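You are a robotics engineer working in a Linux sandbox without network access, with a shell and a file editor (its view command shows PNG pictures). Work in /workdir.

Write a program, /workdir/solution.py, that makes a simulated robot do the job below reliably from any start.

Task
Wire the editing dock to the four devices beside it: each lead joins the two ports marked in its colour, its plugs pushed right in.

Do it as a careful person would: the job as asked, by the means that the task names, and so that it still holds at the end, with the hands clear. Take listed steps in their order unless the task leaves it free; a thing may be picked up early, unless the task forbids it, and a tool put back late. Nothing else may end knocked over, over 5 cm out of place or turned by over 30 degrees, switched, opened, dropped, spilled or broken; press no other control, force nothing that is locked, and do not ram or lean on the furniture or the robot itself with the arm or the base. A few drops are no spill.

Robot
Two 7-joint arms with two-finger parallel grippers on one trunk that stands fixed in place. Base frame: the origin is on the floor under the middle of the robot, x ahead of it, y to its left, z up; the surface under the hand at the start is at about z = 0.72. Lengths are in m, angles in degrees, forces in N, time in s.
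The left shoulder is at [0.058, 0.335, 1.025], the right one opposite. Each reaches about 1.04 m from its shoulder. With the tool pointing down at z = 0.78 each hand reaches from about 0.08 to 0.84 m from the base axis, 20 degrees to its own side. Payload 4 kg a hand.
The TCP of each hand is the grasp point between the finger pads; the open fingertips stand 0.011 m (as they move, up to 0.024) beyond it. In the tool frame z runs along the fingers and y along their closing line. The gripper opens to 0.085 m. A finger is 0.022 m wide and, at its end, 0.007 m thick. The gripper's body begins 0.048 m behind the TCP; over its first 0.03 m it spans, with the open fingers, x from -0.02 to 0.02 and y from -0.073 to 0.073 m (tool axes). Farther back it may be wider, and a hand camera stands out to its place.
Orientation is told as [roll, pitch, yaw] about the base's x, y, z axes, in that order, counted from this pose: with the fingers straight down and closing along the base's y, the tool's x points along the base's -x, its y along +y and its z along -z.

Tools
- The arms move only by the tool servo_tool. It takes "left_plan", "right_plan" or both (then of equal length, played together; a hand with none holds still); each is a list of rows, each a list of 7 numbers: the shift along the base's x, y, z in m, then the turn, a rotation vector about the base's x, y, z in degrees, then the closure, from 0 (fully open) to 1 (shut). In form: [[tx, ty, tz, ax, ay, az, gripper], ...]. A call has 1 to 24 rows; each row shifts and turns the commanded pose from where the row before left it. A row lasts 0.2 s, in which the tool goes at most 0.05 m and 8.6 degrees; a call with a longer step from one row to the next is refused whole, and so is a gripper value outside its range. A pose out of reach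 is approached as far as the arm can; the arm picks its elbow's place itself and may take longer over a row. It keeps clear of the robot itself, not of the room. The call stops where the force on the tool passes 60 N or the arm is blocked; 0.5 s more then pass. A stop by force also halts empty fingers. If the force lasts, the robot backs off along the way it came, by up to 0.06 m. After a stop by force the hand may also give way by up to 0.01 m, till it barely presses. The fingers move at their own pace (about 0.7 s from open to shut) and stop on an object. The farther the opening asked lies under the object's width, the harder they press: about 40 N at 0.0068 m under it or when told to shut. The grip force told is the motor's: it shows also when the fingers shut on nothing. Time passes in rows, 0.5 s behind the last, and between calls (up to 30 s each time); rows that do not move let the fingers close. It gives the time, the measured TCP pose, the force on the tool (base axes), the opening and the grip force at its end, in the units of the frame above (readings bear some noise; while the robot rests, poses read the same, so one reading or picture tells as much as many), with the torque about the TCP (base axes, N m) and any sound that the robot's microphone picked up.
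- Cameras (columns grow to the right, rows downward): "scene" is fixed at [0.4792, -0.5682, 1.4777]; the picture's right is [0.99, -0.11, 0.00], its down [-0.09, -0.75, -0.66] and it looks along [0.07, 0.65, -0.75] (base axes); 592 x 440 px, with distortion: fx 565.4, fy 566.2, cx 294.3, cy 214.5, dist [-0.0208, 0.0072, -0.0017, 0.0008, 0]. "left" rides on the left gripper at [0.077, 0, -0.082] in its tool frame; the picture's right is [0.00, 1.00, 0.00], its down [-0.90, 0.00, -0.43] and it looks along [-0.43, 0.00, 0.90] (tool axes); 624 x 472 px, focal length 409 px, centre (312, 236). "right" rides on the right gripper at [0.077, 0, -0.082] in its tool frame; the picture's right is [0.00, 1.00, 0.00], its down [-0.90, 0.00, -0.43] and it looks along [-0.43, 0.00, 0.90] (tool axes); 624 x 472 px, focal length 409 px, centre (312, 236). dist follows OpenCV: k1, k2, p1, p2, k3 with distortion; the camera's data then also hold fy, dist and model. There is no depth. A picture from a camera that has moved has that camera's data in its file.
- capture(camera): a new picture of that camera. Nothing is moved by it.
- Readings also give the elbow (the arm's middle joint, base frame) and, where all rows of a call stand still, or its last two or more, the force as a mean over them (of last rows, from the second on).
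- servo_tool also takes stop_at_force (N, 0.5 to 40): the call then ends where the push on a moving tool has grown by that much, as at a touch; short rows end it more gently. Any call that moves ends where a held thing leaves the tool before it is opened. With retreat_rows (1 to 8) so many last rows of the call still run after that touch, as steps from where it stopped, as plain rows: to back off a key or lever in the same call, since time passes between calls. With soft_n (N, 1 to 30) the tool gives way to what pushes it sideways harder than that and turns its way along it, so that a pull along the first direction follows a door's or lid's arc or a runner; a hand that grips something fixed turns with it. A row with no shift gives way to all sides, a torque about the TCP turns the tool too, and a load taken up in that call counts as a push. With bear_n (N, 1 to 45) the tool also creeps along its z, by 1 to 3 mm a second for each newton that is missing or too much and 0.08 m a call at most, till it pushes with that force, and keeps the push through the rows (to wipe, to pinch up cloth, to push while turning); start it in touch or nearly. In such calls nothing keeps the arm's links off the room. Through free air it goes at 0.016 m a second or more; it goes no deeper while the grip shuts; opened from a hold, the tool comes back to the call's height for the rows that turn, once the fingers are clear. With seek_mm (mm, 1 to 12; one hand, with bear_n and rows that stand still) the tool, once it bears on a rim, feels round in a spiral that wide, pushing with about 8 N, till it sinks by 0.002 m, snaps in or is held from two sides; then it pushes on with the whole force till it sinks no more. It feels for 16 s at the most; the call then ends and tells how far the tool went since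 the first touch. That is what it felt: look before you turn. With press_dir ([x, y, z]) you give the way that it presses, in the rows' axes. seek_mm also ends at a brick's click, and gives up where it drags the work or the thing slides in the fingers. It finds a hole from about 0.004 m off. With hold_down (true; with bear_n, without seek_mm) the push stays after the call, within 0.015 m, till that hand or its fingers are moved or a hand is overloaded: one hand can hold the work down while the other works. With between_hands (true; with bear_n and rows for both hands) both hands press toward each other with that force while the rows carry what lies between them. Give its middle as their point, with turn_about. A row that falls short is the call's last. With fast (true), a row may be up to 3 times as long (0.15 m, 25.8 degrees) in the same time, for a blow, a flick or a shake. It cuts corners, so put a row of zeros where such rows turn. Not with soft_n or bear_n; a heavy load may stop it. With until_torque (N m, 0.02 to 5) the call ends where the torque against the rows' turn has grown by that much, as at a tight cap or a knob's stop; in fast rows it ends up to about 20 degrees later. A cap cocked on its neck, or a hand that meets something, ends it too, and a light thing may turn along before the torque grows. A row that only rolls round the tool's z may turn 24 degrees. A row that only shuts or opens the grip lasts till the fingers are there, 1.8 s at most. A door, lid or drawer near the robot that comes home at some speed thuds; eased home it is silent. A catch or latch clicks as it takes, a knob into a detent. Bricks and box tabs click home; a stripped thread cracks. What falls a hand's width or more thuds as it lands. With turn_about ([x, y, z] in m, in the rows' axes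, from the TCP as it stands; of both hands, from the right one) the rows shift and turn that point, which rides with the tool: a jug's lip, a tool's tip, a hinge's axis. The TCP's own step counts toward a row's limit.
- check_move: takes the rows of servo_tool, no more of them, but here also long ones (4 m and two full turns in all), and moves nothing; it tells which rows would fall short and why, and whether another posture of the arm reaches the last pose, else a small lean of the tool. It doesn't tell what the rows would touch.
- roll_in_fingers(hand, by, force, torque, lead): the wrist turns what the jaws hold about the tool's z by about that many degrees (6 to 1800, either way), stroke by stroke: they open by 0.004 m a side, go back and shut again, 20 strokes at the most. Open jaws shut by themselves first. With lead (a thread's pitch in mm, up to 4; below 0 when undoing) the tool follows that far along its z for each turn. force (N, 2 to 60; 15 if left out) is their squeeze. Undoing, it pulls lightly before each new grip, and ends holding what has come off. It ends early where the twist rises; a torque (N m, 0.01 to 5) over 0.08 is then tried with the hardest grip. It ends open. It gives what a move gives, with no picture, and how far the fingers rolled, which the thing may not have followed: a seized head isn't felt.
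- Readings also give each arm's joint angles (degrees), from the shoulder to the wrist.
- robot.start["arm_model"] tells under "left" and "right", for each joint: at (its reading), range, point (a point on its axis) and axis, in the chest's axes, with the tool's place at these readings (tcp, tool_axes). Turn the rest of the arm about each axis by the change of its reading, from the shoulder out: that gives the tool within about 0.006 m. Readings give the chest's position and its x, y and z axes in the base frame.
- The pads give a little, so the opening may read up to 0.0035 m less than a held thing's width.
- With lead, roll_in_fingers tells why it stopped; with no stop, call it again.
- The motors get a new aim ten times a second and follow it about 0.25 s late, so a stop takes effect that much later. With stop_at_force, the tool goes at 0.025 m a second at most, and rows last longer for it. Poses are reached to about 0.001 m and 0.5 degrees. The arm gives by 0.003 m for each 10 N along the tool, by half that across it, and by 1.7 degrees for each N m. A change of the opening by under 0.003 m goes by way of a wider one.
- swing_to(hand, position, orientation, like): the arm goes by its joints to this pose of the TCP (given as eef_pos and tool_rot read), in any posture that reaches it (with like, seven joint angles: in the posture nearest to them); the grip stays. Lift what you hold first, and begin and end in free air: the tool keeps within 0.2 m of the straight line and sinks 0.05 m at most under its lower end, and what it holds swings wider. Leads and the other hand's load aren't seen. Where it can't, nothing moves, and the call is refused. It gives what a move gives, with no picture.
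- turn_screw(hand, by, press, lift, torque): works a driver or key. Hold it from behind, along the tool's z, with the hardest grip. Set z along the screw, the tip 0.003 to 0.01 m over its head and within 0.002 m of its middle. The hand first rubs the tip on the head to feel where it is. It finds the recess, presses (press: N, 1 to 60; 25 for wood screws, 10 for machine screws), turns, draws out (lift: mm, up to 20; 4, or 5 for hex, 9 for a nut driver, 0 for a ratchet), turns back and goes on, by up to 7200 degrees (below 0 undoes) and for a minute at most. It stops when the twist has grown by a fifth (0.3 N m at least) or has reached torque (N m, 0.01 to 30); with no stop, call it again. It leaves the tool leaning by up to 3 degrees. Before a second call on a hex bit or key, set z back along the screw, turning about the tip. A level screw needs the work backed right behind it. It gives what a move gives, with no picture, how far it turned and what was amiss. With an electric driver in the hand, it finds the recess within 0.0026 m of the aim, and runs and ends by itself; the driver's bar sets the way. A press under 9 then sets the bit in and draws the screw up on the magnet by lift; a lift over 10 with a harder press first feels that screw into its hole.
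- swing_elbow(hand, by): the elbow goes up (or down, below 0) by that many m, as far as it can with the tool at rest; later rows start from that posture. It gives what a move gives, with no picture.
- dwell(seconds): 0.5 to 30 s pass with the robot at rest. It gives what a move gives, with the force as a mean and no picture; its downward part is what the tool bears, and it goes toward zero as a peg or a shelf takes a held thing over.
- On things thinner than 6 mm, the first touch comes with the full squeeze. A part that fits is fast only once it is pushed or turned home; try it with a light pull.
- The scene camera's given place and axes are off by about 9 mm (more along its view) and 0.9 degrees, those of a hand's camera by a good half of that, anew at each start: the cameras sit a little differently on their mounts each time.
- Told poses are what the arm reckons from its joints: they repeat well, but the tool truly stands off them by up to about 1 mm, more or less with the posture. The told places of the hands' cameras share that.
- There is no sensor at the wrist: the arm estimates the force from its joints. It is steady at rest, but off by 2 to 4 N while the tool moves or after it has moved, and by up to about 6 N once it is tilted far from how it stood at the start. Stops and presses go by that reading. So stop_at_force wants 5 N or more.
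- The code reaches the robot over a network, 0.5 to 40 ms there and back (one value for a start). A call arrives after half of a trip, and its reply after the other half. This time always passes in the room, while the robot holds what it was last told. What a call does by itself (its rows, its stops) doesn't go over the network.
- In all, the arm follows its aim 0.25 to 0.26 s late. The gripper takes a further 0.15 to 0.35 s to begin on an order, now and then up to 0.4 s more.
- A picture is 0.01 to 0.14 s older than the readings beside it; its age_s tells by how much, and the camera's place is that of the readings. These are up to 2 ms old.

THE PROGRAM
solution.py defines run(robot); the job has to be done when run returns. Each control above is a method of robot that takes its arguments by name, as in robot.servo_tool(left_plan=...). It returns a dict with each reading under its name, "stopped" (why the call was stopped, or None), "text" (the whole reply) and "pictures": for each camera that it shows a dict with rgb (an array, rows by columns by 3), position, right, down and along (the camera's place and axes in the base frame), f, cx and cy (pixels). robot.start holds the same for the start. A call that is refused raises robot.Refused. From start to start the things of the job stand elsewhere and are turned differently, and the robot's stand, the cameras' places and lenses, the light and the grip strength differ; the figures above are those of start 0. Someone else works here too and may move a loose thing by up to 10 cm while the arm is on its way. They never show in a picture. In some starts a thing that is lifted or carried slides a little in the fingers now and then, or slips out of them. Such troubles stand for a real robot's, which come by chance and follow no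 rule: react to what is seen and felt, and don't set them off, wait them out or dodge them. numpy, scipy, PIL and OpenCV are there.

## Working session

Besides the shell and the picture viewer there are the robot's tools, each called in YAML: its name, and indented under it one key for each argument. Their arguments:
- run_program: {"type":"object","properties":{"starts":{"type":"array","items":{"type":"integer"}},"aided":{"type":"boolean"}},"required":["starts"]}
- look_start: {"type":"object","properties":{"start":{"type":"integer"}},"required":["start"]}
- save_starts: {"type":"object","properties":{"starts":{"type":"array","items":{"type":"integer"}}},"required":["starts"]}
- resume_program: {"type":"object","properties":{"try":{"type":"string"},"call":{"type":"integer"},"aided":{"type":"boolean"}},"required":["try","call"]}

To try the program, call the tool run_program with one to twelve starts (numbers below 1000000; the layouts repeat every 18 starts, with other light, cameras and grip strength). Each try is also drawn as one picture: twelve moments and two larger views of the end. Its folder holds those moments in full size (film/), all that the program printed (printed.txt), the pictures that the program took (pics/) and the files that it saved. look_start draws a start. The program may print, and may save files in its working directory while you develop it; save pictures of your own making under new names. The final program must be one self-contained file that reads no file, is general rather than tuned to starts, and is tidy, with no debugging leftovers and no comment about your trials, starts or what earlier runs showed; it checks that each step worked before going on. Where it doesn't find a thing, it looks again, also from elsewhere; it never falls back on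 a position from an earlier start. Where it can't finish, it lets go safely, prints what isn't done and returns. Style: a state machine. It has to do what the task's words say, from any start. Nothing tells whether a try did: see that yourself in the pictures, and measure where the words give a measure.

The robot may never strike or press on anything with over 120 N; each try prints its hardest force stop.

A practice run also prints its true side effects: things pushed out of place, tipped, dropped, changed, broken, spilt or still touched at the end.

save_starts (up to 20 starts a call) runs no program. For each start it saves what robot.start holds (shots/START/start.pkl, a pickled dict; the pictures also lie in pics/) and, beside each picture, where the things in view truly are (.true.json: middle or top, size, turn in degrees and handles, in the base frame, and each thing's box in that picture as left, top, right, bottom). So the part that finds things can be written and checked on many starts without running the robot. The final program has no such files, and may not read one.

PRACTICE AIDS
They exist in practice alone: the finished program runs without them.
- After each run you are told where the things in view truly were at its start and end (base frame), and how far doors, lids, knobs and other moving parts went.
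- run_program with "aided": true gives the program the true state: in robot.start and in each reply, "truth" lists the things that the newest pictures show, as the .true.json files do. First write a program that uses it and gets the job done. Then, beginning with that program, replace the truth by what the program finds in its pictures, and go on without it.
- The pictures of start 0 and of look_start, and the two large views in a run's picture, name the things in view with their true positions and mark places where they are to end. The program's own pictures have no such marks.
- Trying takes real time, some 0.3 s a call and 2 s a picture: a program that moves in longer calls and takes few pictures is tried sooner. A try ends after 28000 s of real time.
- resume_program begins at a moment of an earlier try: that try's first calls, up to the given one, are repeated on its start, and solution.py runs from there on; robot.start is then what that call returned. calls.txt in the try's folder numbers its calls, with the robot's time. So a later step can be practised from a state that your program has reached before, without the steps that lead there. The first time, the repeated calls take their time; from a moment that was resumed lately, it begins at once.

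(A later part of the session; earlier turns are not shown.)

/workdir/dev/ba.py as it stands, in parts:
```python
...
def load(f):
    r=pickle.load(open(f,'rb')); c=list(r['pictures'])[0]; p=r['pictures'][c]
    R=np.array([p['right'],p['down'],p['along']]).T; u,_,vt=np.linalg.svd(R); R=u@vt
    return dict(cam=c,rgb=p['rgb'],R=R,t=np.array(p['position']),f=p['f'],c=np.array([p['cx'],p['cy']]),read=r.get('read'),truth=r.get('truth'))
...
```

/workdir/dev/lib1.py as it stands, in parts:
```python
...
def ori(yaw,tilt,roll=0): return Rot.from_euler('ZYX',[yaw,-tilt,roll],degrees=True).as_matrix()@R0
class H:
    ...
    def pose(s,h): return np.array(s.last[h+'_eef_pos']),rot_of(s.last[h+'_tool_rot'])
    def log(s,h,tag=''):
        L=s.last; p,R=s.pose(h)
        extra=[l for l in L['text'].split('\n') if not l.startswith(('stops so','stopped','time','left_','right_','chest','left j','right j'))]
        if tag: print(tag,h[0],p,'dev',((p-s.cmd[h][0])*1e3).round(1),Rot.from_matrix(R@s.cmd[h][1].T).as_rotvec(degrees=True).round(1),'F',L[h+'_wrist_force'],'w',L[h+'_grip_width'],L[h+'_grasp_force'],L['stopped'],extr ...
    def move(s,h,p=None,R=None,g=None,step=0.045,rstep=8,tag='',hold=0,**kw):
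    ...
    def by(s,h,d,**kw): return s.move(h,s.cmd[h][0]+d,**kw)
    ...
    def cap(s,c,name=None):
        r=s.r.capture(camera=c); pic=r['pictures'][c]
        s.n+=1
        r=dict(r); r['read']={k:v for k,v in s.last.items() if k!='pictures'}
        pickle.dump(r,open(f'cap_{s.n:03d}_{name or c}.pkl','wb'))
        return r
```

run_program:
  starts: [1,5,14]
  aided: true

```text
start 1: the program ran to its end; ended at 57 s after 15 calls; force stops 0; side effects: none; picture: runs/010_start1/film.png
truly, at the start (base frame, m): red lead middle [0.409, 0.47, 0.733]; red plug middle [0.567, 0.316, 0.736], turned -134.0 degrees; red plug middle [0.253, 0.622, 0.735], turned 46.0 degrees; blue lead middle [0.359, 0.418, 0.733]; blue plug middle [0.517, 0.265, 0.736], turned -134.0 degrees; blue plug middle [0.202, 0.57, 0.735], turned 46.0 degrees; white lead middle [0.478, 0.453, 0.734]; white plug middle [0.321, 0.605, 0.736], turned 46.0 degrees; white plug middle [0.635, 0.301, 0.736], turned -134.0 degrees; yellow lead middle [0.428, 0.402, 0.734]; yellow plug middle [0.268, 0.557, 0.737], turned 46.0 degrees; yellow plug middle [0.588, 0.247, 0.737], turned -134.0 degrees; dock board middle [0.461, 0.478, 0.788], turned -44.0 degrees
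truly, at the end (base frame, m): red lead middle [0.409, 0.47, 0.733]; red plug middle [0.567, 0.316, 0.736], turned -134.0 degrees; red plug middle [0.253, 0.622, 0.735], turned 46.0 degrees; blue lead middle [0.359, 0.418, 0.733]; blue plug middle [0.517, 0.265, 0.736], turned -134.0 degrees; blue plug middle [0.202, 0.57, 0.735], turned 46.0 degrees; white lead middle [0.478, 0.453, 0.734]; white plug middle [0.321, 0.605, 0.736], turned 46.0 degrees; white plug middle [0.635, 0.301, 0.736], turned -134.0 degrees; yellow lead middle [0.428, 0.402, 0.734]; yellow plug middle [0.268, 0.557, 0.737], turned 46.0 degrees; yellow plug middle [0.588, 0.247, 0.737], turned -134.0 degrees; dock board middle [0.461, 0.478, 0.788], turned -44.0 degrees
right [ 50  22   2  70  -1  87 133] -> [ -28   30  -63   83 -153  -84  -35] 10.4 None [0.238, -0.4349, 1.3919]
left [ -10    3   21   95   -1   82 -149] -> [ -28   29  -62   83 -154  -83  -35] 11.8 None [0.235, 0.4319, 1.3939]
left 0.1 0.2 90 [ -51   20  -20  122 -150  -47 -126] [0.1451 0.4429 1.4211] err [ 0. -1. -0.] 0.2 F [-0.8, -0.7, 0.6] 4.3 None
left 0.3 0.1 100 [ -17   23  -18  145 -148  -30 -176] [0.211  0.382  1.4141] err [11. 26. 11.] 1.3 F [0.5, -1.9, 0.9] 1.8 None
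left 0.3 -0.1 60 [   8   33  -25  121 -146  -46 -163] [0.2879 0.303  1.3768] err [11. 25. 10.] 1.0 F [-0.2, -1.8, 0.6] 1.7 None
left 0.05 0 0 [ -60   36  -63  114 -122  -50  -79] [0.1719 0.544  1.3691] err [11. 25. 11.] 1.3 F [0.6, -1.5, 1.1] 2.9 None
left 0.05 0.28 0 [-114   40  -74  119 -123  -46  -36] [-0.0568  0.5689  1.351 ] err [11. 25. 10.] 1.4 F [-1.6, -2.5, 1.0] 1.9 None
left 0.1 0.25 -100 [-114   68  -97  109 -126  -82   60] [-0.1109  0.6781  1.188 ] err [11. 26. 11.] 1.2 F [-1.1, -1.6, 1.5] 3.9 None
left 0.1 0.25 0 [-118   34  -78  128 -125  -40  -41] [-0.054  0.527  1.379] err [11. 26. 11.] 1.1 F [1.4, -1.2, 0.2] 3.2 None
left 0.05 -0.28 0 [ -16   52  -52   76 -123  -70  -87] [0.374  0.431  1.2862] err [11. 27. 11.] 1.1 F [-0.9, -1.6, 1.4] 3.7 None
left 0.15 -0.25 -100 [ -38   60  -82   95 -120  -66    3] [0.339  0.5621 1.2371] err [12. 26. 11.] 0.9 F [0.4, -2.0, 1.0] 3.9 None
left 0.3 -0.1 -100 [-46  53 -78 139 -98 -43 -35] [0.2861 0.575  1.282 ] err [12. 25. 12.] 1.2 F [-0.7, -2.2, -1.0] 1.7 None
left 0.3 0.1 -60 [-52  58 -86 145 -94 -51 -48] [0.2679 0.6149 1.2549] err [125. -82.  11.] 32.1 F [0.1, -2.5, 1.1] 1.2 None
left 0.2 0 0 [ -34   55  -72  123  -97  -60 -100] [0.339  0.5281 1.27  ] err [125. -82.  11.] 32.0 F [-0.2, -0.8, -0.5] 2.2 None

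start 5: the program ran to its end; ended at 55 s after 15 calls; force stops 0; side effects: none; picture: runs/010_start5/film.png
truly, at the start (base frame, m): red lead middle [0.427, 0.453, 0.733]; red plug middle [0.584, 0.298, 0.736], turned -135.0 degrees; red plug middle [0.273, 0.607, 0.735], turned 45.0 degrees; blue lead middle [0.377, 0.402, 0.733]; blue plug middle [0.533, 0.247, 0.736], turned -135.0 degrees; blue plug middle [0.222, 0.556, 0.735], turned 45.0 degrees; white lead middle [0.496, 0.436, 0.734]; white plug middle [0.341, 0.59, 0.736], turned 45.0 degrees; white plug middle [0.651, 0.282, 0.736], turned -135.0 degrees; yellow lead middle [0.445, 0.385, 0.734]; yellow plug middle [0.287, 0.542, 0.737], turned 45.0 degrees; yellow plug middle [0.603, 0.228, 0.737], turned -135.0 degrees; dock board middle [0.479, 0.461, 0.788], turned -45.0 degrees
truly, at the end (base frame, m): red lead middle [0.427, 0.453, 0.733]; red plug middle [0.584, 0.298, 0.736], turned -135.0 degrees; red plug middle [0.273, 0.607, 0.735], turned 45.0 degrees; blue lead middle [0.377, 0.402, 0.733]; blue plug middle [0.533, 0.247, 0.736], turned -135.0 degrees; blue plug middle [0.222, 0.556, 0.735], turned 45.0 degrees; white lead middle [0.496, 0.436, 0.734]; white plug middle [0.341, 0.59, 0.736], turned 45.0 degrees; white plug middle [0.651, 0.282, 0.736], turned -135.0 degrees; yellow lead middle [0.445, 0.385, 0.734]; yellow plug middle [0.287, 0.542, 0.737], turned 45.0 degrees; yellow plug middle [0.603, 0.228, 0.737], turned -135.0 degrees; dock board middle [0.479, 0.461, 0.788], turned -45.0 degrees
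right [ 49  22   1  71   0  87 133] -> [ -28   30  -64   83 -153  -84  -35] 10.5 None [0.238, -0.4359, 1.391]
left [  34   12   67   90  -11   85 -147] -> [ -27   30  -62   83 -154  -84  -35] 9.6 None [0.2371, 0.4321, 1.3932]
left 0.1 0.2 90 [ -47   21  -21  121 -150  -48 -129] [0.156  0.442  1.4191] err [-0.  0. -1.] 0.2 F [-2.0, -0.2, 0.6] 4.0 None
left 0.3 0.1 100 [   2   25   -7  145 -156  -26 -176] [0.2351 0.3291 1.4071] err [ 0. -0. -1.] 0.4 F [-0.5, -0.1, 2.1] 1.8 None
left 0.3 -0.1 60 [  19   35  -18  117 -151  -44 -164] [0.2899 0.256  1.3699] err [ 0. -1. -0.] 0.3 F [-0.9, 0.7, 2.2] 1.7 None
left 0.05 0 0 [ -50   33  -55  116 -125  -45  -84] [0.198 0.505 1.382] err [ 0. -0. -1.] 0.3 F [-2.6, -2.2, 1.5] 2.3 None
left 0.05 0.28 0 [-108   32  -66  125 -128  -36  -38] [-0.0139  0.5349  1.385 ] err [ 1. -1. -0.] 0.4 F [0.4, -0.7, 1.6] 2.7 None
left 0.1 0.25 -100 [-113   63  -94  116 -128  -73   56] [-0.098   0.6691  1.2189] err [ 0. -1. -0.] 0.0 F [-1.3, 2.4, -0.1] 3.9 None
left 0.1 0.25 0 [-110   25  -69  134 -130  -30  -42] [-0.0059  0.4882  1.4092] err [ 0. -1. -1.] 0.2 F [0.1, -0.6, 1.3] 3.1 None
left 0.05 -0.28 0 [  -9   52  -47   73 -126  -69  -90] [0.3861 0.3899 1.2849] err [ 0. -1. -0.] 0.4 F [-2.0, -0.4, -0.9] 3.8 None
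left 0.15 -0.25 -100 [ -31   59  -77   94 -120  -62   -1] [0.3609 0.526  1.2441] err [ 0. -2. -1.] 0.2 F [-3.4, 0.9, 1.1] 3.8 None
left 0.3 -0.1 -100 [-32  47 -67 138 -95 -34 -45] [0.3131 0.499  1.3161] err [-1. -1.  0.] 0.2 F [0.4, 0.0, 1.9] 1.9 None
left 0.3 0.1 -60 [-35  42 -63 145 -85 -29 -62] [0.283  0.4949 1.341 ] err [ 112. -112.   -0.] 31.6 F [-0.4, -1.0, -1.7] 1.0 None
left 0.2 0 0 [ -18   46  -54  121 -102  -45 -102] [0.34  0.429 1.323] err [ 112. -113.   -1.] 31.4 F [-1.1, 0.9, 0.9] 2.2 None

start 14: the program ran to its end; ended at 28 s after 2 calls; force stops 0; side effects: none; picture: runs/010_start14/film.png
truly, at the start (base frame, m): red lead middle [0.636, -0.036, 0.733]; red plug middle [0.63, -0.257, 0.736], turned 178.0 degrees; red plug middle [0.643, 0.182, 0.735], turned -2.0 degrees; blue lead middle [0.564, -0.034, 0.733]; blue plug middle [0.558, -0.255, 0.736], turned 178.0 degrees; blue plug middle [0.571, 0.184, 0.735], turned -2.0 degrees; white lead middle [0.671, -0.098, 0.734]; white plug middle [0.677, 0.12, 0.736], turned -2.0 degrees; white plug middle [0.664, -0.317, 0.736], turned 178.0 degrees; yellow lead middle [0.599, -0.096, 0.734]; yellow plug middle [0.605, 0.126, 0.737], turned -2.0 degrees; yellow plug middle [0.592, -0.319, 0.737], turned 178.0 degrees; dock board middle [0.677, -0.068, 0.788], turned -92.0 degrees
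truly, at the end (base frame, m): red lead middle [0.636, -0.036, 0.733]; red plug middle [0.63, -0.257, 0.736], turned 178.0 degrees; red plug middle [0.643, 0.182, 0.735], turned -2.0 degrees; blue lead middle [0.564, -0.034, 0.733]; blue plug middle [0.558, -0.255, 0.736], turned 178.0 degrees; blue plug middle [0.571, 0.184, 0.735], turned -2.0 degrees; white lead middle [0.671, -0.098, 0.734]; white plug middle [0.677, 0.12, 0.736], turned -2.0 degrees; white plug middle [0.664, -0.317, 0.736], turned 178.0 degrees; yellow lead middle [0.599, -0.096, 0.734]; yellow plug middle [0.605, 0.126, 0.737], turned -2.0 degrees; yellow plug middle [0.592, -0.319, 0.737], turned 178.0 degrees; dock board middle [0.677, -0.068, 0.788], turned -92.0 degrees
right [-14  29 -49  79  21  82 146] -> [ -29   30  -64   83 -153  -84  -36] 15.0 None [0.2379, -0.437, 1.3911]
left [  9  17 -25  79   7  86 146] -> [ -28   30  -63   83 -154  -83  -35] 12.8 None [0.2351, 0.433, 1.394]
```

```bash
cd /workdir && cat dev/lib1.py > solution.py && cat >> solution.py <<'EOF'
DIM={17:(.030,.0095,.010,.017),14:(.028,.006,.009,.014),21:(.032,.009,.011,.021),15:(.028,.013,.013,.015)}
def run(robot):
    h=H(robot)
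    for hand,s in (('right',-1),('left',1)):
        h.last=robot.swing_to(hand=hand,position=[0.49,0.25*s,1.05],orientation=[0,0,0],like=[-25,32,-62,83,-150,-82,-40]); h.cmd[hand]=h.pose(hand)
    yaw=3.12; a=np.radians(yaw)
    ex=np.array([np.cos(a),np.sin(a),0]); ey=np.array([-ex[1],ex[0],0]); ez=np.array([0,0,1.]); c=np.array([.684,.03,0.731])+0.0392*ex
    def P(d,y,z): return c-d*ex+y*ey+[0,0,z]
    def loc(p): q=np.array(p)-c; return np.array([-q@ex,q@ey,q[2]])
    def park(hand): h.move(hand,P(0.44,0.3 if hand=='left' else -0.3,0.25),ori(yaw,0))
    def truth():
        T=robot.capture(camera='scene')['truth']
        return T
    def one(hand,col,side,py0,offs,path):
        T=truth()
        t=max([t for t in T if t['name']==col+' plug'],key=lambda t:side*t['centre'][1])
        body,tip,hh,w=DIM[round(t['size'][0]*1000)]
        py=t['yaw']+90; u=np.array([np.cos(np.radians(py)),np.sin(np.radians(py)),0])
        front=np.array(t['centre'])+u*(t['size'][2]/2-tip); front[2]=0.731+hh/2
        tilt=15
        R=ori(py,tilt)
        pad=front-u*0.017; pad[2]=0.731+0.0015+0.011*np.sin(np.radians(tilt))
        tcp=pad-R[:,2]*0.0235
        h.move(hand,tcp-R[:,2]*0.12,R,g=1-(w+0.009)/0.085)
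        h.move(hand,tcp-R[:,2]*0.02,R)
        h.move(hand,tcp,R,step=0.007)
        h.move(hand,g=1.0,hold=3,tag='shut')
        p,Q=h.pose(hand); off=Q.T@(front+u*tip-p); Rp=ori(py,tilt).T@ori(py,0); off[1]=0
        h.by(hand,[0,0,0.035],step=0.02)
        for d,y,z,hd in path:
            R=ori(yaw+hd,tilt); h.move(hand,P(d,y,z)-R@off,R,step=0.025,rstep=6)
        port=P(0,py0,0.032)
        R2=ori(yaw,0)@Rp.T
        def at(d,y=0,z=0,R=R2): return port-ex*d+ey*y+ez*z-R@off
        h.move(hand,at(0.04,0,0.02),R2,step=0.02,rstep=6); h.cap(hand)
        for k,(dy,dz,ro,pi,ya) in enumerate(offs):
            R=Rot.from_rotvec(ro*ex+pi*ey+ya*ez,degrees=True).as_matrix()@R2
            h.move(hand,at(0.01,dy*1e-3,dz*1e-3,R),R,step=0.01)
            h.move(hand,at(0.004,dy*1e-3,dz*1e-3,R),R,step=0.01,hold=1)
            t0=h.last['time']
            L=h.last=robot.servo_tool(**{hand+'_plan':[[0,0,0,0,0,0,1.]]*3},bear_n=14,seek_mm=5,press_dir=[float(v) for v in ex])
            p,Q=h.pose(hand); p1=p+Q@off-port
            print(col,(dy,dz,ro,pi,ya),'tip',(np.array([p1@ex,p1@ey,p1[2]])*1e3).round(1),'rot',Rot.from_matrix(Q@R2.T).as_rotvec(degrees=True).round(1),'w',L[hand+'_grip_width'],'dt %.1f'%(L['time']-t0),(L['stopped'] or '')[30:70],'snap' in L['text'])
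            h.cmd[hand]=h.pose(hand)
            if k==len(offs)-1: break
            h.by(hand,-ex*0.024,step=0.004)
            h.move(hand,at(0.04,0,0.02),R2,step=0.02,rstep=6); h.cap(hand)
        h.move(hand,g=1-(w+0.009)/0.085,hold=2)
        h.by(hand,-R2[:,2]*0.06)
        h.by(hand,[-0.05,0,0.08])
        park(hand)
        print([(t['name'],(loc(t['centre'])*1e3).round(),t['yaw']) for t in truth() if t['name'] in (col+' plug','dock board')])
    park('left'); park('right')
    offs=[(0,0,0,0,0),(0,0,4,0,0),(0,0,-8,0,0),(0,0,12,0,0),(0,0,0,6,0),(0,0,0,-6,0),(0,0,0,0,5),(4,0,0,0,0),(0,-4,0,0,0),(0,4,0,0,0),(2,2,-5,-4,0),(0,0,0,-11,0),(0,0,0,0,0)]
    one('right','red',-1,.0705,offs,[(0.12,0,0.05,-40)])
    one('left','yellow',1,-.0705,offs,[(0.15,0.05,0.05,40)])
EOF
```

```text
(no output)
```

run_program:
  starts: [0]
  aided: true

```text
start 0: the program ran to its end; ended at 427 s after 182 calls; force stops 0; side effects: none; picture: runs/011_start0/film.png
truly, at the start (base frame, m): red lead middle [0.64, 0.059, 0.733]; red plug middle [0.652, -0.162, 0.736], turned -177.0 degrees; red plug middle [0.628, 0.277, 0.735], turned 3.0 degrees; blue lead middle [0.568, 0.055, 0.733]; blue plug middle [0.58, -0.165, 0.736], turned -177.0 degrees; blue plug middle [0.556, 0.273, 0.735], turned 3.0 degrees; white lead middle [0.679, 0.0, 0.734]; white plug middle [0.667, 0.218, 0.736], turned 3.0 degrees; white plug middle [0.691, -0.219, 0.736], turned -177.0 degrees; yellow lead middle [0.607, -0.004, 0.734]; yellow plug middle [0.595, 0.218, 0.737], turned 3.0 degrees; yellow plug middle [0.62, -0.226, 0.737], turned -177.0 degrees; dock board middle [0.684, 0.03, 0.788], turned -87.0 degrees
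truly, at the end (base frame, m): red lead middle [0.573, 0.076, 0.74]; red plug middle [0.704, 0.101, 0.763], turned -85.0 degrees; red plug middle [0.613, 0.192, 0.736], turned -45.0 degrees; blue lead middle [0.568, 0.055, 0.733]; blue plug middle [0.579, -0.166, 0.736], turned -176.0 degrees; blue plug middle [0.557, 0.273, 0.735], turned 3.0 degrees; white lead middle [0.679, 0.0, 0.734]; white plug middle [0.668, 0.218, 0.736], turned 3.0 degrees; white plug middle [0.691, -0.218, 0.736], turned -177.0 degrees; yellow lead middle [0.608, -0.126, 0.744]; yellow plug middle [0.714, -0.039, 0.764], turned -87.0 degrees; yellow plug middle [0.65, -0.316, 0.737], turned -166.0 degrees
6] w 0.0168 dt 8.9  it sank and bears again, or is held fro True
red (0, 4, 0, 0, 0) tip [ 9.4 -0.2  0.1] rot [-0.6  6.   0. ] w 0.0168 dt 4.0  it sank and bears again, or is held fro True
red (2, 2, -5, -4, 0) tip [ 5.2 -0.3  0.9] rot [-4.1 -0.9  0.4] w 0.0168 dt 9.3  it sank and bears again, or is held fro False
red (0, 0, 0, -11, 0) tip [ 9.4 -0.2  0.6] rot [-0.  -3.5 -0.1] w 0.0168 dt 13.7  it sank and bears again, or is held fro True
red (0, 0, 0, 0, 0) tip [ 9.3 -0.1  0. ] rot [-1.5  3.   0.2] w 0.0168 dt 4.6  it sank and bears again, or is held fro True
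[('red plug', array([15., 71., 33.]), -87.0), ('red plug', array([ 44., 342.,   4.]), -3.0)]
shut l [0.596  0.2069 0.7605] dev [ 0.8 -0.5  2.5] [ 0.  -0.2 -0.1] F [0.4, 1.0, 3.9] w 0.0153 40.0 None []
yellow (0, 0, 0, 0, 0) tip [ 5.  -1.   0.3] rot [-1.2  2.4  0.2] w 0.0153 dt 3.4 it sank and bears again, or is held from False
yellow (0, 0, 4, 0, 0) tip [ 3.5 -0.7 -0.1] rot [0.8 4.7 1.2] w 0.0153 dt 13.2 it sank and bears again, or is held from False
yellow (0, 0, -8, 0, 0) tip [ 3.9 -0.4 -0.1] rot [-4.   6.6 -1.5] w 0.0153 dt 7.8 it sank and bears again, or is held from False
yellow (0, 0, 12, 0, 0) tip [-0.6 -0.2 -0.4] rot [ 7.8  2.3 -0.1] w 0.0147 dt 17.1  False
yellow (0, 0, 0, 6, 0) tip [ 3.5 -0.2 -0.4] rot [-1.5 13.6 -1.4] w 0.0147 dt 9.7 it sank and bears again, or is held from False
yellow (0, 0, 0, -6, 0) tip [ 6.  -0.4 -0.3] rot [ 0.9 -3.5  0.1] w 0.0147 dt 3.1 it sank and bears again, or is held from False
yellow (0, 0, 0, 0, 5) tip [ 8.5  0.  -0.2] rot [-1.8  3.8  5. ] w 0.0153 dt 16.6 it sank and bears again, or is held from True
yellow (4, 0, 0, 0, 0) tip [ 9.3 -0.3 -0.2] rot [-0.1  3.1 -0.4] w 0.0147 dt 6.7 it sank and bears again, or is held from True
yellow (0, -4, 0, 0, 0) tip [ 5.7 -0.5 -0.6] rot [0.5 3.9 0.5] w 0.0147 dt 5.4 it sank and bears again, or is held from False
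yellow (0, 4, 0, 0, 0) tip [ 4.9 -0.5  0.4] rot [-0.6  2.8 -0.4] w 0.0147 dt 4.2 it sank and bears again, or is held from False
yellow (2, 2, -5, -4, 0) tip [ 5.3 -0.2  1. ] rot [-3.1  0.7 -0.6] w 0.0147 dt 3.6 it sank and bears again, or is held from False
yellow (0, 0, 0, -11, 0) tip [ 9.9 -0.2  0.8] rot [ 0.7 -3.9  0. ] w 0.0147 dt 5.1 it sank and bears again, or is held from True
yellow (0, 0, 0, 0, 0) tip [ 8.4 -0.4  0.1] rot [-0.2  2.3 -0.4] w 0.0147 dt 6.5 it sank and bears again, or is held from True
[('yellow plug', array([ 13., -71.,  33.]), -87.0), ('yellow plug', array([  92., -344.,    6.]), -166.0)]
```

```bash
cd /workdir && head -16 runs/011_start0/printed.txt | cut -c1-200
```

```text
shut r [ 0.6515 -0.1537  0.7587] dev [-0.1  0.2  0.7] [-0.1 -0.   0.1] F [1.7, 1.6, -0.6] w 0.0168 39.7 None []
red (0, 0, 0, 0, 0) tip [ 9.   0.2 -0.2] rot [-0.9  3.3 -0.1] w 0.0171 dt 3.5  it sank and bears again, or is held fro True
red (0, 0, 4, 0, 0) tip [ 8.2 -0.   0. ] rot [1.9 3.4 0.6] w 0.0168 dt 6.6  it sank and bears again, or is held fro True
red (0, 0, -8, 0, 0) tip [ 4.  -0.2  0.2] rot [-3.7  2.9  1.9] w 0.0168 dt 17.5  False
red (0, 0, 12, 0, 0) tip [ 2.5 -0.8  0.1] rot [ 9.6  2.  -0.6] w 0.0168 dt 16.9  False
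red (0, 0, 0, 6, 0) tip [ 5.5 -0.6  0.5] rot [0.4 7.5 0.2] w 0.0168 dt 4.3  it sank and bears again, or is held fro False
red (0, 0, 0, -6, 0) tip [ 9.  -0.1  0.7] rot [-0.1 -4.2  0.3] w 0.0168 dt 7.7  it sank and bears again, or is held fro True
red (0, 0, 0, 0, 5) tip [8.6 0.4 0.2] rot [-0.9  3.6  4.8] w 0.0168 dt 3.7  it sank and bears again, or is held fro True
red (4, 0, 0, 0, 0) tip [ 7.  -0.   0.1] rot [-1.7  5.9  0.3] w 0.0168 dt 17.6  it sank and bears again, or is held fro False
red (0, -4, 0, 0, 0) tip [ 9.3 -0.4 -0.2] rot [0.  2.5 0.6] w 0.0168 dt 8.9  it sank and bears again, or is held fro True
red (0, 4, 0, 0, 0) tip [ 9.4 -0.2  0.1] rot [-0.6  6.   0. ] w 0.0168 dt 4.0  it sank and bears again, or is held fro True
red (2, 2, -5, -4, 0) tip [ 5.2 -0.3  0.9] rot [-4.1 -0.9  0.4] w 0.0168 dt 9.3  it sank and bears again, or is held fro False
red (0, 0, 0, -11, 0) tip [ 9.4 -0.2  0.6] rot [-0.  -3.5 -0.1] w 0.0168 dt 13.7  it sank and bears again, or is held fro True
red (0, 0, 0, 0, 0) tip [ 9.3 -0.1  0. ] rot [-1.5  3.   0.2] w 0.0168 dt 4.6  it sank and bears again, or is held fro True
[('red plug', array([15., 71., 33.]), -87.0), ('red plug', array([ 44., 342.,   4.]), -3.0)]
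shut l [0.596  0.2069 0.7605] dev [ 0.8 -0.5  2.5] [ 0.  -0.2 -0.1] F [0.4, 1.0, 3.9] w 0.0153 40.0 None []
```

```bash
cd /workdir && ls runs/011_start0 | grep cap | wc -l && python - <<'EOF'
import glob,pickle,cv2,numpy as np
fs=sorted(glob.glob('runs/011_start0/cap*.pkl'))
ims=[]
for i in (0,6,12,13,14,17,20,25):
    p=list(pickle.load(open(fs[i],'rb'))['pictures'].values())[0]
    im=p['rgb'][190:400,212:412,::-1]; im=np.clip((im/255.)**0.7*255,0,255).astype('uint8'); im=cv2.resize(im,None,fx=1.6,fy=1.6,interpolation=cv2.INTER_CUBIC); cv2.putText(im,str(i),(5,25),0,0.8,(0,255,255),2); ims.append(im)
cv2.imwrite('view/a.png',np.vstack([np.hstack(ims[:4]),np.hstack(ims[4:])]))
EOF
```

```text
26
```

View /workdir/view/a.png

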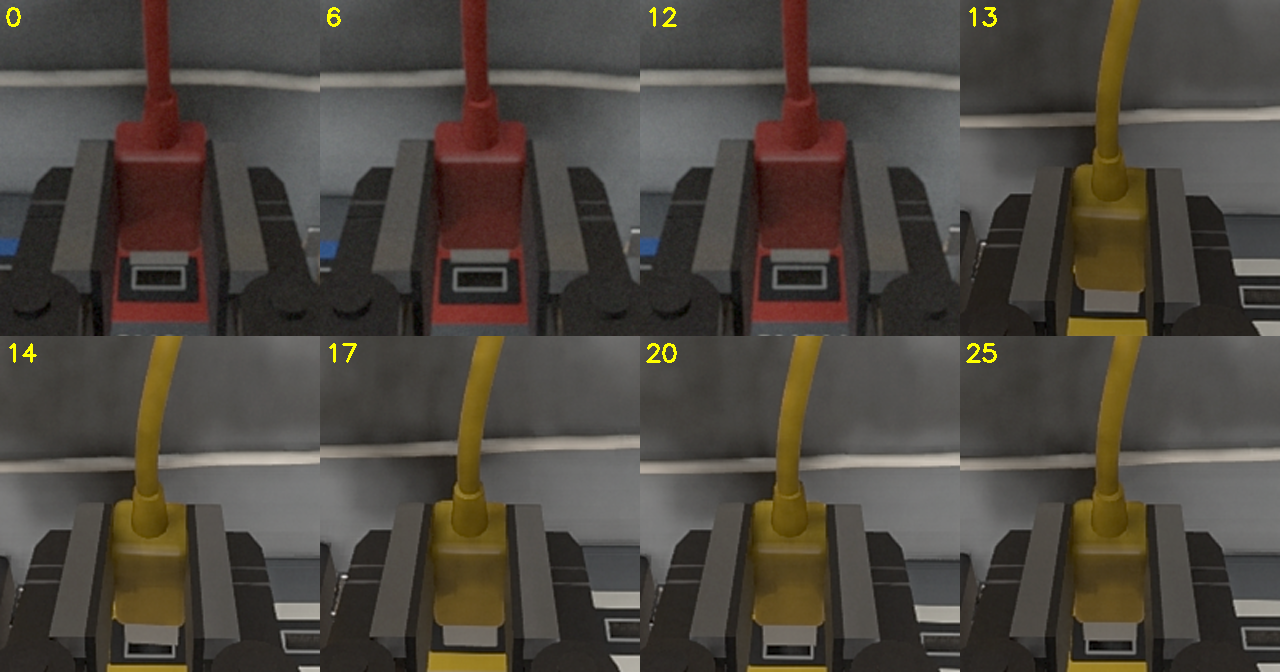

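```bash
cd /workdir && cat dev/lib0.py | head -40; python - <<'EOF'
import pickle,json,glob,numpy as np,cv2
np.set_printoptions(precision=2,suppress=True,linewidth=200)
def proj(p,X):
    R=np.array([p['right'],p['down'],p['along']]).T; q=(X-np.array(p['position']))@R
    return q[:,:2]/q[:,2:]*p['f']+[p['cx'],p['cy']]
for s in range(18):
    st=pickle.load(open(f'shots/{s}/start.pkl','rb'))
    for cam in ('left','right'):
        p=st['pictures'][cam]; T=json.load(open(glob.glob(f'shots/{s}/pics/*{cam}.true.json')[0]))['things']
        out=''
        im=p['rgb'].astype(float); bg=[]
        for col in ('red','blue','yellow','white'):
            for t in T:
                if t['name']==col+' plug' and 'box' in t:
                    u=proj(p,np.array([t['centre']]))[0]
                    x,y=int(u[0]),int(u[1])
                    if not(12<x<612 and 15<y<300): continue
                    w=im[y-7:y+8,x-7:x+8].reshape(-1,3)
                    k={'red':w[:,0]-w[:,1],'blue':w[:,2]-w[:,0],'yellow':w[:,1]-w[:,2],'white':w.sum(1)}[col]
                    out+=' %s%s'%(col[0],np.median(w[k>=np.percentile(k,65)],0).astype(int)); bg.append(np.median(im[y-14:y+15,x-40:x+41].reshape(-1,3),0)); break
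        if out: print(s,cam[0],'bg',np.median(bg,0).astype(int),out)
EOF
```

```text
import numpy as np, pickle, json
from scipy.spatial.transform import Rotation as Rot
R0=np.diag([-1.,1.,-1.])
def rot_of(rpy): return Rot.from_euler('xyz',rpy,degrees=True).as_matrix()@R0
def ori(yaw,tilt,roll=0): return Rot.from_euler('ZYX',[yaw,-tilt,roll],degrees=True).as_matrix()@R0
class H:
    def __init__(s,robot):
        s.r=robot; s.last=robot.start; s.g={'left':0.,'right':0.}; s.n=0
    def pose(s,h): return np.array(s.last[h+'_eef_pos']),rot_of(s.last[h+'_tool_rot'])
    def move(s,h,p,R=None,g=None,step=0.045,**kw):
        p0,Ra=s.pose(h)
        if R is None: R=Ra
        if g is not None: s.g[h]=g
        d=np.array(p)-p0; rv=Rot.from_matrix(R@Ra.T).as_rotvec(degrees=True)
        n=int(max(1,np.ceil(np.linalg.norm(d)/step),np.ceil(np.linalg.norm(rv)/8)))
        rows=[[*map(float,d/n),*map(float,rv/n),s.g[h]]]*n
        while rows:
            s.last=s.r.servo_tool(**{h+'_plan':rows[:24]},**kw); rows=rows[24:]
        print(h,np.round(p,4),'->',s.last[h+'_eef_pos'],s.last[h+'_tool_rot'],s.last[h+'_wrist_force'],s.last['stopped'],list(s.last.get('pictures',{})))
        return s.last
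    def cap(s,c,name=None):
        r=s.r.capture(camera=c); pic=r['pictures'][c]
        s.n+=1
        r=dict(r); r['read']={k:v for k,v in s.last.items() if k!='pictures'}
        pickle.dump(r,open(f'cap_{s.n:03d}_{name or c}.pkl','wb'))
        return r
0 l bg [66 60 55]  r[107  32  27] b[29 45 80] y[150 113  28] w[177 166 153]
0 r bg [109 110 107]  r[182  61  52] b[ 69 106 184] y[222 176  48]
1 l bg [67 67 62]  r[131  40  33] b[ 39  68 123] y[124  97  33] w[109 105  95]
1 r bg [76 74 77]  r[132  38  32] b[ 37  67 124] y[165 130  31]
2 l bg [82 82 87]  r[137  43  39] b[ 41  67 129] y[188 149  40]
2 r bg [ 91  98 111]  b[ 53  95 190] y[178 148  42]
3 l bg [62 59 52]  r[117  33  25] b[26 47 84] y[159 120  22]
3 r bg [60 59 59]  r[121  32  25] b[31 53 96] y[127  92  17] w[149 137 122]
4 l bg [79 82 82]  b[ 50  90 159] y[143 113  26]
4 r bg [93 95 91]  r[162  56  46] b[ 65  97 160] y[189 151  41] w[201 195 175]
5 l bg [114 111 111]  r[184  58  51] b[ 64 103 185] y[229 177  43] w[150 142 134]
5 r bg [113 109 108]  r[186  54  45] b[ 60 101 179]
6 l bg [89 87 87]  r[160  50  41] b[ 49  79 138] y[212 171  41]
6 r bg [74 72 71]  r[122  36  30] b[ 31  57 102] y[175 140  28]
7 l bg [64 62 64]  r[110  36  32] b[29 51 96] y[166 139  39]
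7 r bg [96 94 93]  r[163  53  45] b[ 64  97 165] y[196 155  43] w[202 193 178]
8 l bg [86 85 83]  r[146  46  40] b[ 33  56 102] y[189 149  37]
8 r bg [63 60 69]  r[141  43  37] b[33 54 97] y[91 69 16] w[173 167 157]
9 l bg [70 79 83]  r[123  40  37] b[ 31  64 127] y[159 139  35] w[164 175 175]
9 r bg [61 65 75]  r[125  38  33] b[ 32  63 121] y[132 107  25]
10 l bg [50 48 45]  r[74 22 18] b[20 36 68] y[116  92  23] w[141 140 132]
10 r bg [96 99 96]  r[172  55  47] b[ 59  97 172] y[200 162  45]
11 l bg [64 62 59]  r[106  32  26] b[21 38 72] y[142 109  25]
11 r bg [53 54 60]  r[118  37  33] b[27 50 95] y[92 72 15] w[131 130 124]
12 l bg [105 106 108]  r[182  61  53] b[ 62  96 167] y[231 188  50] w[231 227 214]
12 r bg [105 109 108]  r[163  53  48] b[ 45  76 143] y[214 180  50] w[235 236 228]
13 l bg [55 52 45]  r[86 25 20] b[22 38 69] y[116  88  20] w[151 143 131]
13 r bg [101 100  96]  r[170  52  44] b[ 60  95 167] y[202 156  40]
14 l bg [67 68 72]  r[114  35  31] b[ 27  51 101] y[161 129  32]
14 r bg [63 55 59]  r[120  34  30] b[ 31  53 101] y[116  86  18] w[182 171 165]
15 l bg [52 61 66]  b[ 23  49 102] y[143 122  32]
15 r bg [66 71 80]  r[144  43  40] b[ 41  71 143] y[107  84  21] w[158 155 154]
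16 l bg [68 72 70]  b[ 29  55 101] y[178 145  32]
16 r bg [53 45 44]  r[85 23 18] b[21 39 74] y[110  85  16]
17 l bg [ 91 101 111]  r[158  53  52] b[ 45  85 173] y[195 166  49] w[208 215 222]
17 r bg [53 45 46]  r[93 25 22] b[25 40 79] y[102  74  17] w[125 113 109]
```

```bash
cd /workdir && mkdir -p src && cat > src/a_model.py <<'EOF'
"""Wire the editing dock to its four devices, one plug at a time.

Frames (x forward, y left, z up):
  board  on the board's top, under the middle of the dock's face; x points into the ports
  plug   in the middle of the plug's shoulder; x points along its tip
  hand   between the ends of the shut fingers; z runs up them, the camera sits at -x
"""
from collections import namedtuple
from itertools import combinations, product

import cv2
import numpy as np
from scipy.ndimage import gaussian_filter1d, map_coordinates
from scipy.optimize import least_squares
from scipy.spatial.transform import Rotation

# ---------------------------------------------------------------- the equipment

Kind = namedtuple("Kind", "name length width height tip tip_width")
USB_A = Kind("USB-A", 0.030, 0.017, 0.010, 0.0095, 0.012)
USB_C = Kind("USB-C", 0.028, 0.014, 0.009, 0.0065, 0.0084)
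HDMI = Kind("HDMI", 0.032, 0.021, 0.011, 0.009, 0.014)
RJ45 = Kind("RJ45", 0.028, 0.015, 0.013, 0.013, 0.0117)
RELIEF = 0.010
EDGE_RADIUS = 0.0015

Port = namedtuple("Port", "name colour y kind")
BACKUP = Port("backup unit", "red", 0.275, USB_C)
READER = Port("card reader", "blue", 0.168, USB_C)
DOCK_RED = Port("dock (red)", "red", 0.0705, USB_A)
DOCK_BLUE = Port("dock (blue)", "blue", 0.0235, USB_A)
DOCK_WHITE = Port("dock (white)", "white", -0.0235, HDMI)
DOCK_YELLOW = Port("dock (yellow)", "yellow", -0.0705, RJ45)
SCREEN = Port("preview screen", "white", -0.1725, HDMI)
SERVER = Port("picture server", "yellow", -0.283, RJ45)

# Inner leads go first and dock ends before device ends, so that no lead winds round another.
PORTS = (DOCK_WHITE, DOCK_RED, SCREEN, DOCK_YELLOW, BACKUP, SERVER, DOCK_BLUE, READER)
PORT_HEIGHT = 0.032
RING_OUTER, RING_INNER = (0.036, 0.026), (0.023, 0.015)

# Devices and carrying handles in the board frame: (x from, x to, y from, y to, height).
OBSTACLES = np.array([
    (0.0, 0.10, 0.230, 0.320, 0.080),
    (0.0, 0.10, 0.125, 0.210, 0.068),
    (0.0, 0.10, -0.100, 0.100, 0.060),
    (0.0, 0.10, -0.235, -0.110, 0.125),
    (0.0, 0.10, -0.325, -0.245, 0.110),
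    (-0.09, 0.01, 0.330, 0.340, 0.040),
    (-0.09, 0.01, -0.340, -0.330, 0.040),
])
BOARD_FRONT, BOARD_END, BOARD_THICKNESS = -0.189, 0.35, 0.011
TABLE_HEIGHT = 0.72


# ---------------------------------------------------------------- geometry

def frame(position=(0, 0, 0), heading=0.0, pitch=0.0, roll=0.0):
    """A pose as a 4x4 matrix. Angles are in degrees, and pitch raises the nose."""
    pose = np.eye(4)
    pose[:3, :3] = Rotation.from_euler("ZYX", [heading, -pitch, roll], degrees=True).as_matrix()
    pose[:3, 3] = position
    return pose


def angles(pose):
    """Heading, pitch and roll of a pose."""
    return Rotation.from_matrix(pose[:3, :3]).as_euler("ZYX", degrees=True) * [1, -1, 1]


def nudge(vector):
    """The pose of a small shift and rotation vector (radians)."""
    pose = np.eye(4)
    pose[:3, :3] = Rotation.from_rotvec(vector[3:6]).as_matrix()
    pose[:3, 3] = vector[:3]
    return pose


def apply(pose, points):
    return np.asarray(points) @ pose[:3, :3].T + pose[:3, 3]


def unit(vectors):
    return vectors / np.linalg.norm(vectors, axis=-1, keepdims=True)


def port_frame(port):
    return frame((0, port.y, PORT_HEIGHT))


inv = np.linalg.inv
EOF
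cat > src/b_view.py <<'EOF'


# ---------------------------------------------------------------- pictures

class View:
    """A picture of a hand camera, with the camera's told pose and its mounting error."""

    def __init__(self, picture, opening, mount):
        self.focal = np.array([picture["f"], picture.get("fy", picture["f"])])
        self.centre = np.array([picture["cx"], picture["cy"]]) - 0.5
        rgb = picture["rgb"]
        if picture.get("dist") is not None:
            lens = np.array([[self.focal[0], 0, self.centre[0]], [0, self.focal[1], self.centre[1]], [0, 0, 1]])
            rgb = cv2.undistort(rgb, lens, np.array(picture["dist"], float))
        self.rgb = rgb.astype(np.float32)
        axes = np.array([picture["right"], picture["down"], picture["along"]]).T
        self.told = np.eye(4)
        self.told[:3, :3] = Rotation.from_matrix(axes).as_matrix()
        self.told[:3, 3] = picture["position"]
        self.opening = opening
        self.mount = mount
        self.channels = {}

    @property
    def pose(self):
        return self.told @ self.mount

    def project(self, points, pose=None):
        """Pixels of points given in the base frame."""
        pose = self.pose if pose is None else pose
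        local = (np.asarray(points) - pose[:3, 3]) @ pose[:3, :3]
        return local[..., :2] / np.maximum(local[..., 2:], 1e-3) * self.focal + self.centre

    def on_plane(self, pixels, height):
        """Where the rays through these pixels meet a level plane."""
        rays = np.c_[(pixels - self.centre) / self.focal, np.ones(len(pixels))] @ self.pose[:3, :3].T
        return self.pose[:3, 3] + rays * (height - self.pose[2, 3]) / np.minimum(rays[:, 2:], -1e-3)

    def inside(self, pixels, margin=4):
        size = np.array(self.rgb.shape[1::-1])
        return ((pixels >= margin) & (pixels < size - margin)).all(-1)

    def shows(self, pixels):
        """Which pixels lie in the picture and are not hidden by the fingers."""
        across, down = np.moveaxis((pixels - self.centre) / self.focal, -1, 0)
        inner = self.opening / 2 / 0.135 - 0.02
        outer = self.opening / 2 / 0.10 + 0.16 + 1.8 * np.maximum(down - 0.27, 0)
        hidden = (down > 0.07 + self.opening) & (abs(across) > inner) & (abs(across) < outer)
        return self.inside(pixels) & ~hidden

    def channel(self, colour):
        """An image that is bright where the picture has this colour."""
        if colour not in self.channels:
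            red, green, blue = cv2.split(self.rgb)
            self.channels[colour] = {"red": red - green, "blue": blue - red, "yellow": green - blue,
                                     "white": (red + green + blue) / 3}[colour]
        return self.channels[colour]


def tint(rgb, colour):
    """How surely each pixel is red, blue or yellow, from 0 to 1, whatever its brightness."""
    red, green, blue = cv2.split(np.log(cv2.GaussianBlur(rgb, (0, 0), 0.7) + 6))
    if colour == "red":
        level = np.minimum(red - green - 0.55, (red - green) - (green - blue) - 0.25)
    elif colour == "blue":
        level = blue - red - 0.48
    else:
        level = np.minimum(green - blue - 0.72, (green - blue) - (red - green) - 0.45)
    return np.clip(0.5 + level / 0.3, 0, 1)


def sample(image, pixels):
    return map_coordinates(image, [pixels[..., 1], pixels[..., 0]], order=1, mode="nearest")


def image_normals(view, points, along, outward):
    """Pixels of points on edges, and the edges' outward normals in the picture."""
    pixels = view.project(points)
    tangent = unit(view.project(points + 1e-3 * along) - pixels)
    normals = np.stack([-tangent[:, 1], tangent[:, 0]], 1)
    side = ((view.project(points + 1e-3 * outward) - pixels) * normals).sum(1)
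    return pixels, normals * np.where(side < 0, -1, 1)[:, None]


def slopes(image, pixels, normals, offsets):
    """How steeply the image falls along each normal, at half-pixel offsets from each pixel."""
    tangents = np.stack([-normals[:, 1], normals[:, 0]], 1)
    line = pixels[:, None] + offsets[None, :, None] * normals[:, None]
    profile = np.mean([sample(image, line + k * tangents[:, None]) for k in (-1, 0, 1)], 0)
    return -2 * gaussian_filter1d(profile, 1.6, axis=1, order=1)


def peaks(values, offsets):
    """Place and height of each row's highest value, between the samples."""
    k = np.clip(values.argmax(1), 1, len(offsets) - 2)
    before, top, after = (values[np.arange(len(values)), k + step] for step in (-1, 0, 1))
    fraction = np.clip(0.5 * (before - after) / np.minimum(before - 2 * top + after, -1e-9), -1, 1)
    return offsets[k] + fraction * (offsets[1] - offsets[0]), top
EOF
cat > src/c_board.py <<'EOF'


# ---------------------------------------------------------------- finding the board by its port marks

def ring_outline():
    """Points on the edges of a port's coloured ring, and their directions away from the colour."""
    points, outward = [], []
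    for (width, height), sign in ((RING_OUTER, 1), (RING_INNER, -1)):
        for side, part in product((-1, 1), np.linspace(-0.6, 0.6, 5)):
            points += [(0, side * width / 2, part * height / 2), (0, part * width / 2, side * height / 2)]
            outward += [(0, side * sign, 0), (0, 0, side * sign)]
    return np.array(points), np.array(outward, float)


RING_POINTS, RING_OUTWARD = ring_outline()
Sighting = namedtuple("Sighting", "view port points pixels normals")


def spot_board(view):
    """A rough board pose from the pattern of the coloured rings, or None."""
    height = TABLE_HEIGHT + BOARD_THICKNESS
    spots = []
    for colour in ("red", "blue", "yellow"):
        mask = (tint(view.rgb, colour) > 0.5).astype(np.uint8)
        _, _, stats, centres = cv2.connectedComponentsWithStats(mask)
        for (_, _, width, rows, area), centre in zip(stats[1:], centres[1:]):
            place = view.on_plane(centre[None], height + PORT_HEIGHT)[0]
            size = max(width, rows) / view.focal[0] * np.linalg.norm(place - view.pose[:3, 3])
            if area > 25 and 0.022 < size < 0.065 and not mask[int(centre[1] + 0.5), int(centre[0] + 0.5)]:
                spots.append((colour, place[:2]))
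    pairs = [(port, place) for port in PORTS for colour, place in spots if colour == port.colour]
    best = []
    for (port_a, a), (port_b, b) in combinations(pairs, 2):
        span = port_b.y - port_a.y
        if span == 0 or abs(np.linalg.norm(b - a) - abs(span)) > 0.005 + 0.08 * abs(span):
            continue
        left = (b - a) / span
        facing = (a - view.pose[:2, 3]) @ [left[1], -left[0]] > 0
        agreeing = {port: place for port, place in pairs
                    if np.linalg.norm(a + (port.y - port_a.y) * left - place) < 0.012}
        if facing and len(agreeing) > len(best):
            best = agreeing
    if len(best) < 3:
        return None
    left, origin = np.polyfit([port.y for port in best], list(best.values()), 1)
    return frame((*origin, height), np.degrees(np.arctan2(-left[0], left[1])))


def sight_ring(view, board, port, slack):
    """The edges of one port's ring, looked for within slack of where the board's pose puts it."""
    points = apply(port_frame(port), RING_POINTS)
    outward = RING_OUTWARD @ board[:3, :3].T
    pixels, normals = image_normals(view, apply(board, points), np.cross(outward, board[:3, 0]), outward)
    if view.shows(pixels).mean() < 0.7:
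        return None
    image = view.channel(port.colour)
    radius = int(slack * view.focal[0] / np.linalg.norm(apply(board, points[0]) - view.pose[:3, 3])) + 1
    shifts = np.mgrid[-radius:radius + 1, -radius:radius + 1].reshape(2, -1).T[:, None]
    contrast = sample(image, pixels + shifts - 1.5 * normals) - sample(image, pixels + shifts + 1.5 * normals)
    pixels = pixels + shifts[np.clip(contrast, -20, 20).mean(1).argmax()]
    offsets = np.arange(-2.5, 2.6, 0.5)
    distance, strength = peaks(slopes(image, pixels, normals, offsets), offsets)
    good = view.shows(pixels) & (abs(distance) < 1.9) & (strength > max(2.5, 0.3 * np.median(strength)))
    if good.mean() < 0.6:
        return None
    return Sighting(view, port, points[good], (pixels + distance[:, None] * normals)[good], normals[good])


def fit_board(views, board, slack, calibrate=False):
    """Fit the board's pose, and if asked the camera's mounting error, to the rings in these views.

    Returns the pose, the mounting error and the sightings that agree with them.
    """
    mount, agreeing = views[0].mount, []
    if calibrate:
        spread = [0.05, 0.05, 0.02, 0.1] + [0.005] * 3 + [0.01] * 3
    else:
        spread = [slack, slack, 0.0005, 3 * slack]
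    for reach in (slack, 0.002):
        sightings = [sight_ring(view, board, port, reach) for view in views for port in PORTS]
        sightings = [sighting for sighting in sightings if sighting]
        if not sightings:
            return board, mount, []

        def poses(steps):
            change = steps * spread
            return board @ nudge([*change[:3], 0, 0, change[3]]), mount @ nudge(change[4:]) if calibrate else mount

        def misses(steps):
            pose, error = poses(steps)
            return [((s.view.project(apply(pose, s.points), s.view.told @ error) - s.pixels) * s.normals).sum(1)
                    for s in sightings]

        steps = least_squares(lambda x: np.concatenate(misses(x) + [x]), np.zeros(len(spread)),
                              loss="soft_l1", f_scale=1.0).x
        agreeing = [s for s, miss in zip(sightings, misses(steps)) if np.median(abs(miss)) < 1.2]
        board, mount = poses(steps)
        for view in views:
            view.mount = mount
    return board, mount, agreeing
EOF
cat > dev/use.py <<'EOF'
import glob,pickle,json,time,sys,os
for _f in sorted(glob.glob('/workdir/src/[a-y]_*.py')): exec(compile(open(_f).read(),_f,'exec'))
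np.set_printoptions(precision=4,suppress=True,linewidth=170)
def loadv(f,mount=None):
    r=pickle.load(open(f,'rb')); c=list(r['pictures'])[0]
    v=View(r['pictures'][c],r['read'][c+'_grip_width'] if c!='scene' else 0.2,np.eye(4) if mount is None else mount); v.cam=c; v.read=r['read']; v.truth=r.get('truth'); v.tag=r.get('tag'); v.extra=r.get('extra'); v.file=f
    return v
def disp(v,g=0.7): return np.ascontiguousarray(np.clip((v.rgb[...,::-1]/255.)**g*255,0,255).astype('uint8'))
def sheet(ims,cols,name='view/a.png'):
    ims=list(ims)
    while len(ims)%cols: ims.append(ims[0]*0)
    cv2.imwrite('/workdir/'+name,np.vstack([np.hstack(ims[i:i+cols]) for i in range(0,len(ims),cols)]))
def line3(im,v,P,col,s=1,o=(0,0)):
    q=((v.project(P)+0.5-o)*s-0.5)
    cv2.polylines(im,[np.round(q*16).astype(np.int32)],False,col,1,cv2.LINE_AA,4)
EOF
cat > dev/t4.py <<'EOF'
exec(open('dev/use.py').read())
for s in range(18):
    st=pickle.load(open(f'shots/{s}/start.pkl','rb'))
    T=[t for f in glob.glob(f'shots/{s}/pics/*.true.json') for t in json.load(open(f))['things']]
    b=[t for t in T if t['name']=='dock board']
    tb=frame((*b[0]['centre'][:2],0.731),b[0]['yaw']+90)@frame((0.039,0,0)) if b else None
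    o=''
    for cam in ('left','right','scene'):
        B=spot_board(View(st['pictures'][cam],0.085,np.eye(4)))
        o+=' | '+cam[0]+' '+('None' if B is None else str(((inv(tb) if b else np.eye(4))@B)[:2,3].round(3))+' %.1f'%angles((inv(tb) if b else np.eye(4))@B)[0])
    print(s,o)
fs=sorted(glob.glob('runs/004_start0/cap*.pkl'))
for hand,idx in (('left',list(range(0,20))+[23,24,28]),('right',list(range(34,44))+list(range(45,54)))):
    V=[loadv(fs[i]) for i in idx]; t=time.time()
    B,M,ag=fit_board(V,frame((0.728,0.028,0.731),2.5),0.015,True)
    print(hand,time.time()-t,B[:3,3],angles(B),M[:3,3]*1e3,Rotation.from_matrix(M[:3,:3]).as_rotvec(degrees=True),len(ag))
    pickle.dump((B,M),open(f'dev/c0_{hand}.pkl','wb'))
    if hand=='left':
        ims=[]
        for v in (V[0],V[3],V[6],V[10]):
            im=disp(v)
            for x0,x1,y0,y1,h in OBSTACLES:
                line3(im,v,apply(B,[(x0,y0,0),(x0,y0,h),(x0,y1,h),(x0,y1,0),(x0,y0,0)]),(0,255,0)); line3(im,v,apply(B,[(x0,y0,h),(x1,y0,h),(x1,y1,h),(x0,y1,h)]),(0,255,0))
            line3(im,v,apply(B,[(0.1,.35,0),(-.189,.35,0),(-.189,0,0),(-.189,-.35,0),(.1,-.35,0)]),(255,0,255))
            g=np.mgrid[0:624:8,0:472:8].reshape(2,-1).T.astype(float)
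            for p in g[~v.shows(g)].astype(int): im[p[1],p[0]]=(0,0,255)
            ims.append(im)
        sheet(ims,2)
EOF
python dev/t4.py
```

```text
0  | l [-0.     0.002] -0.6 | r [-0.002 -0.002] 0.3 | s None
1  | l [ 0.007 -0.001] 0.2 | r None | s [-0.005  0.013] -0.4
2  | l [ 0.732 -0.062] 0.4 | r [ 0.738 -0.047] 0.6 | s [ 0.71  -0.063] 1.0
3  | l [ 0.005 -0.014] -0.1 | r [0.005 0.003] -0.3 | s [-0.002 -0.005] 0.1
4  | l [0.72 0.05] -3.1 | r [0.722 0.052] -2.5 | s None
5  | l [0.003 0.   ] 0.4 | r None | s None
6  | l None | r [-0.002 -0.008] 0.5 | s None
7  | l [0.    0.009] -0.4 | r [ 0.003 -0.005] 0.2 | s [-0.011  0.031] -0.5
8  | l [0.001 0.004] 0.3 | r [0.005 0.   ] 0.4 | s [ 0.008 -0.024] 0.6
9  | l [ 0.005 -0.002] -0.1 | r [-0.003 -0.   ] 0.3 | s None
10  | l [-0.006  0.001] 0.3 | r [ 0.001 -0.012] 1.9 | s [ 0.021 -0.02 ] 0.3
11  | l [-0.004  0.002] -0.3 | r [0.002 0.011] 0.1 | s None
12  | l [-0.005 -0.017] -0.9 | r [0.013 0.003] -0.2 | s None
13  | l [-0.001  0.004] 0.0 | r None | s None
14  | l [ 0.001 -0.001] 0.2 | r [ 0.    -0.004] 0.6 | s None
15  | l [ 0.007 -0.009] -1.0 | r [0.001 0.005] -0.1 | s None
16  | l [-0.004  0.   ] 0.4 | r [0.    0.004] 0.3 | s [0.008 0.011] 0.3
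17  | l [ 0.001 -0.012] 0.6 | r [0.006 0.006] -0.3 | s [-0.015  0.011] -1.2
left 1.1718511581420898 [0.7231 0.0323 0.7298] [ 3.1257 -0.      0.    ] [ 1.9038 -1.7865 -2.969 ] [ 0.1341 -0.1023 -0.4803] 67
right 1.2886183261871338 [0.723  0.0318 0.7315] [ 3.0395 -0.      0.    ] [-1.024   2.6418  2.4799] [-0.0755  0.1443  0.0675] 61
```

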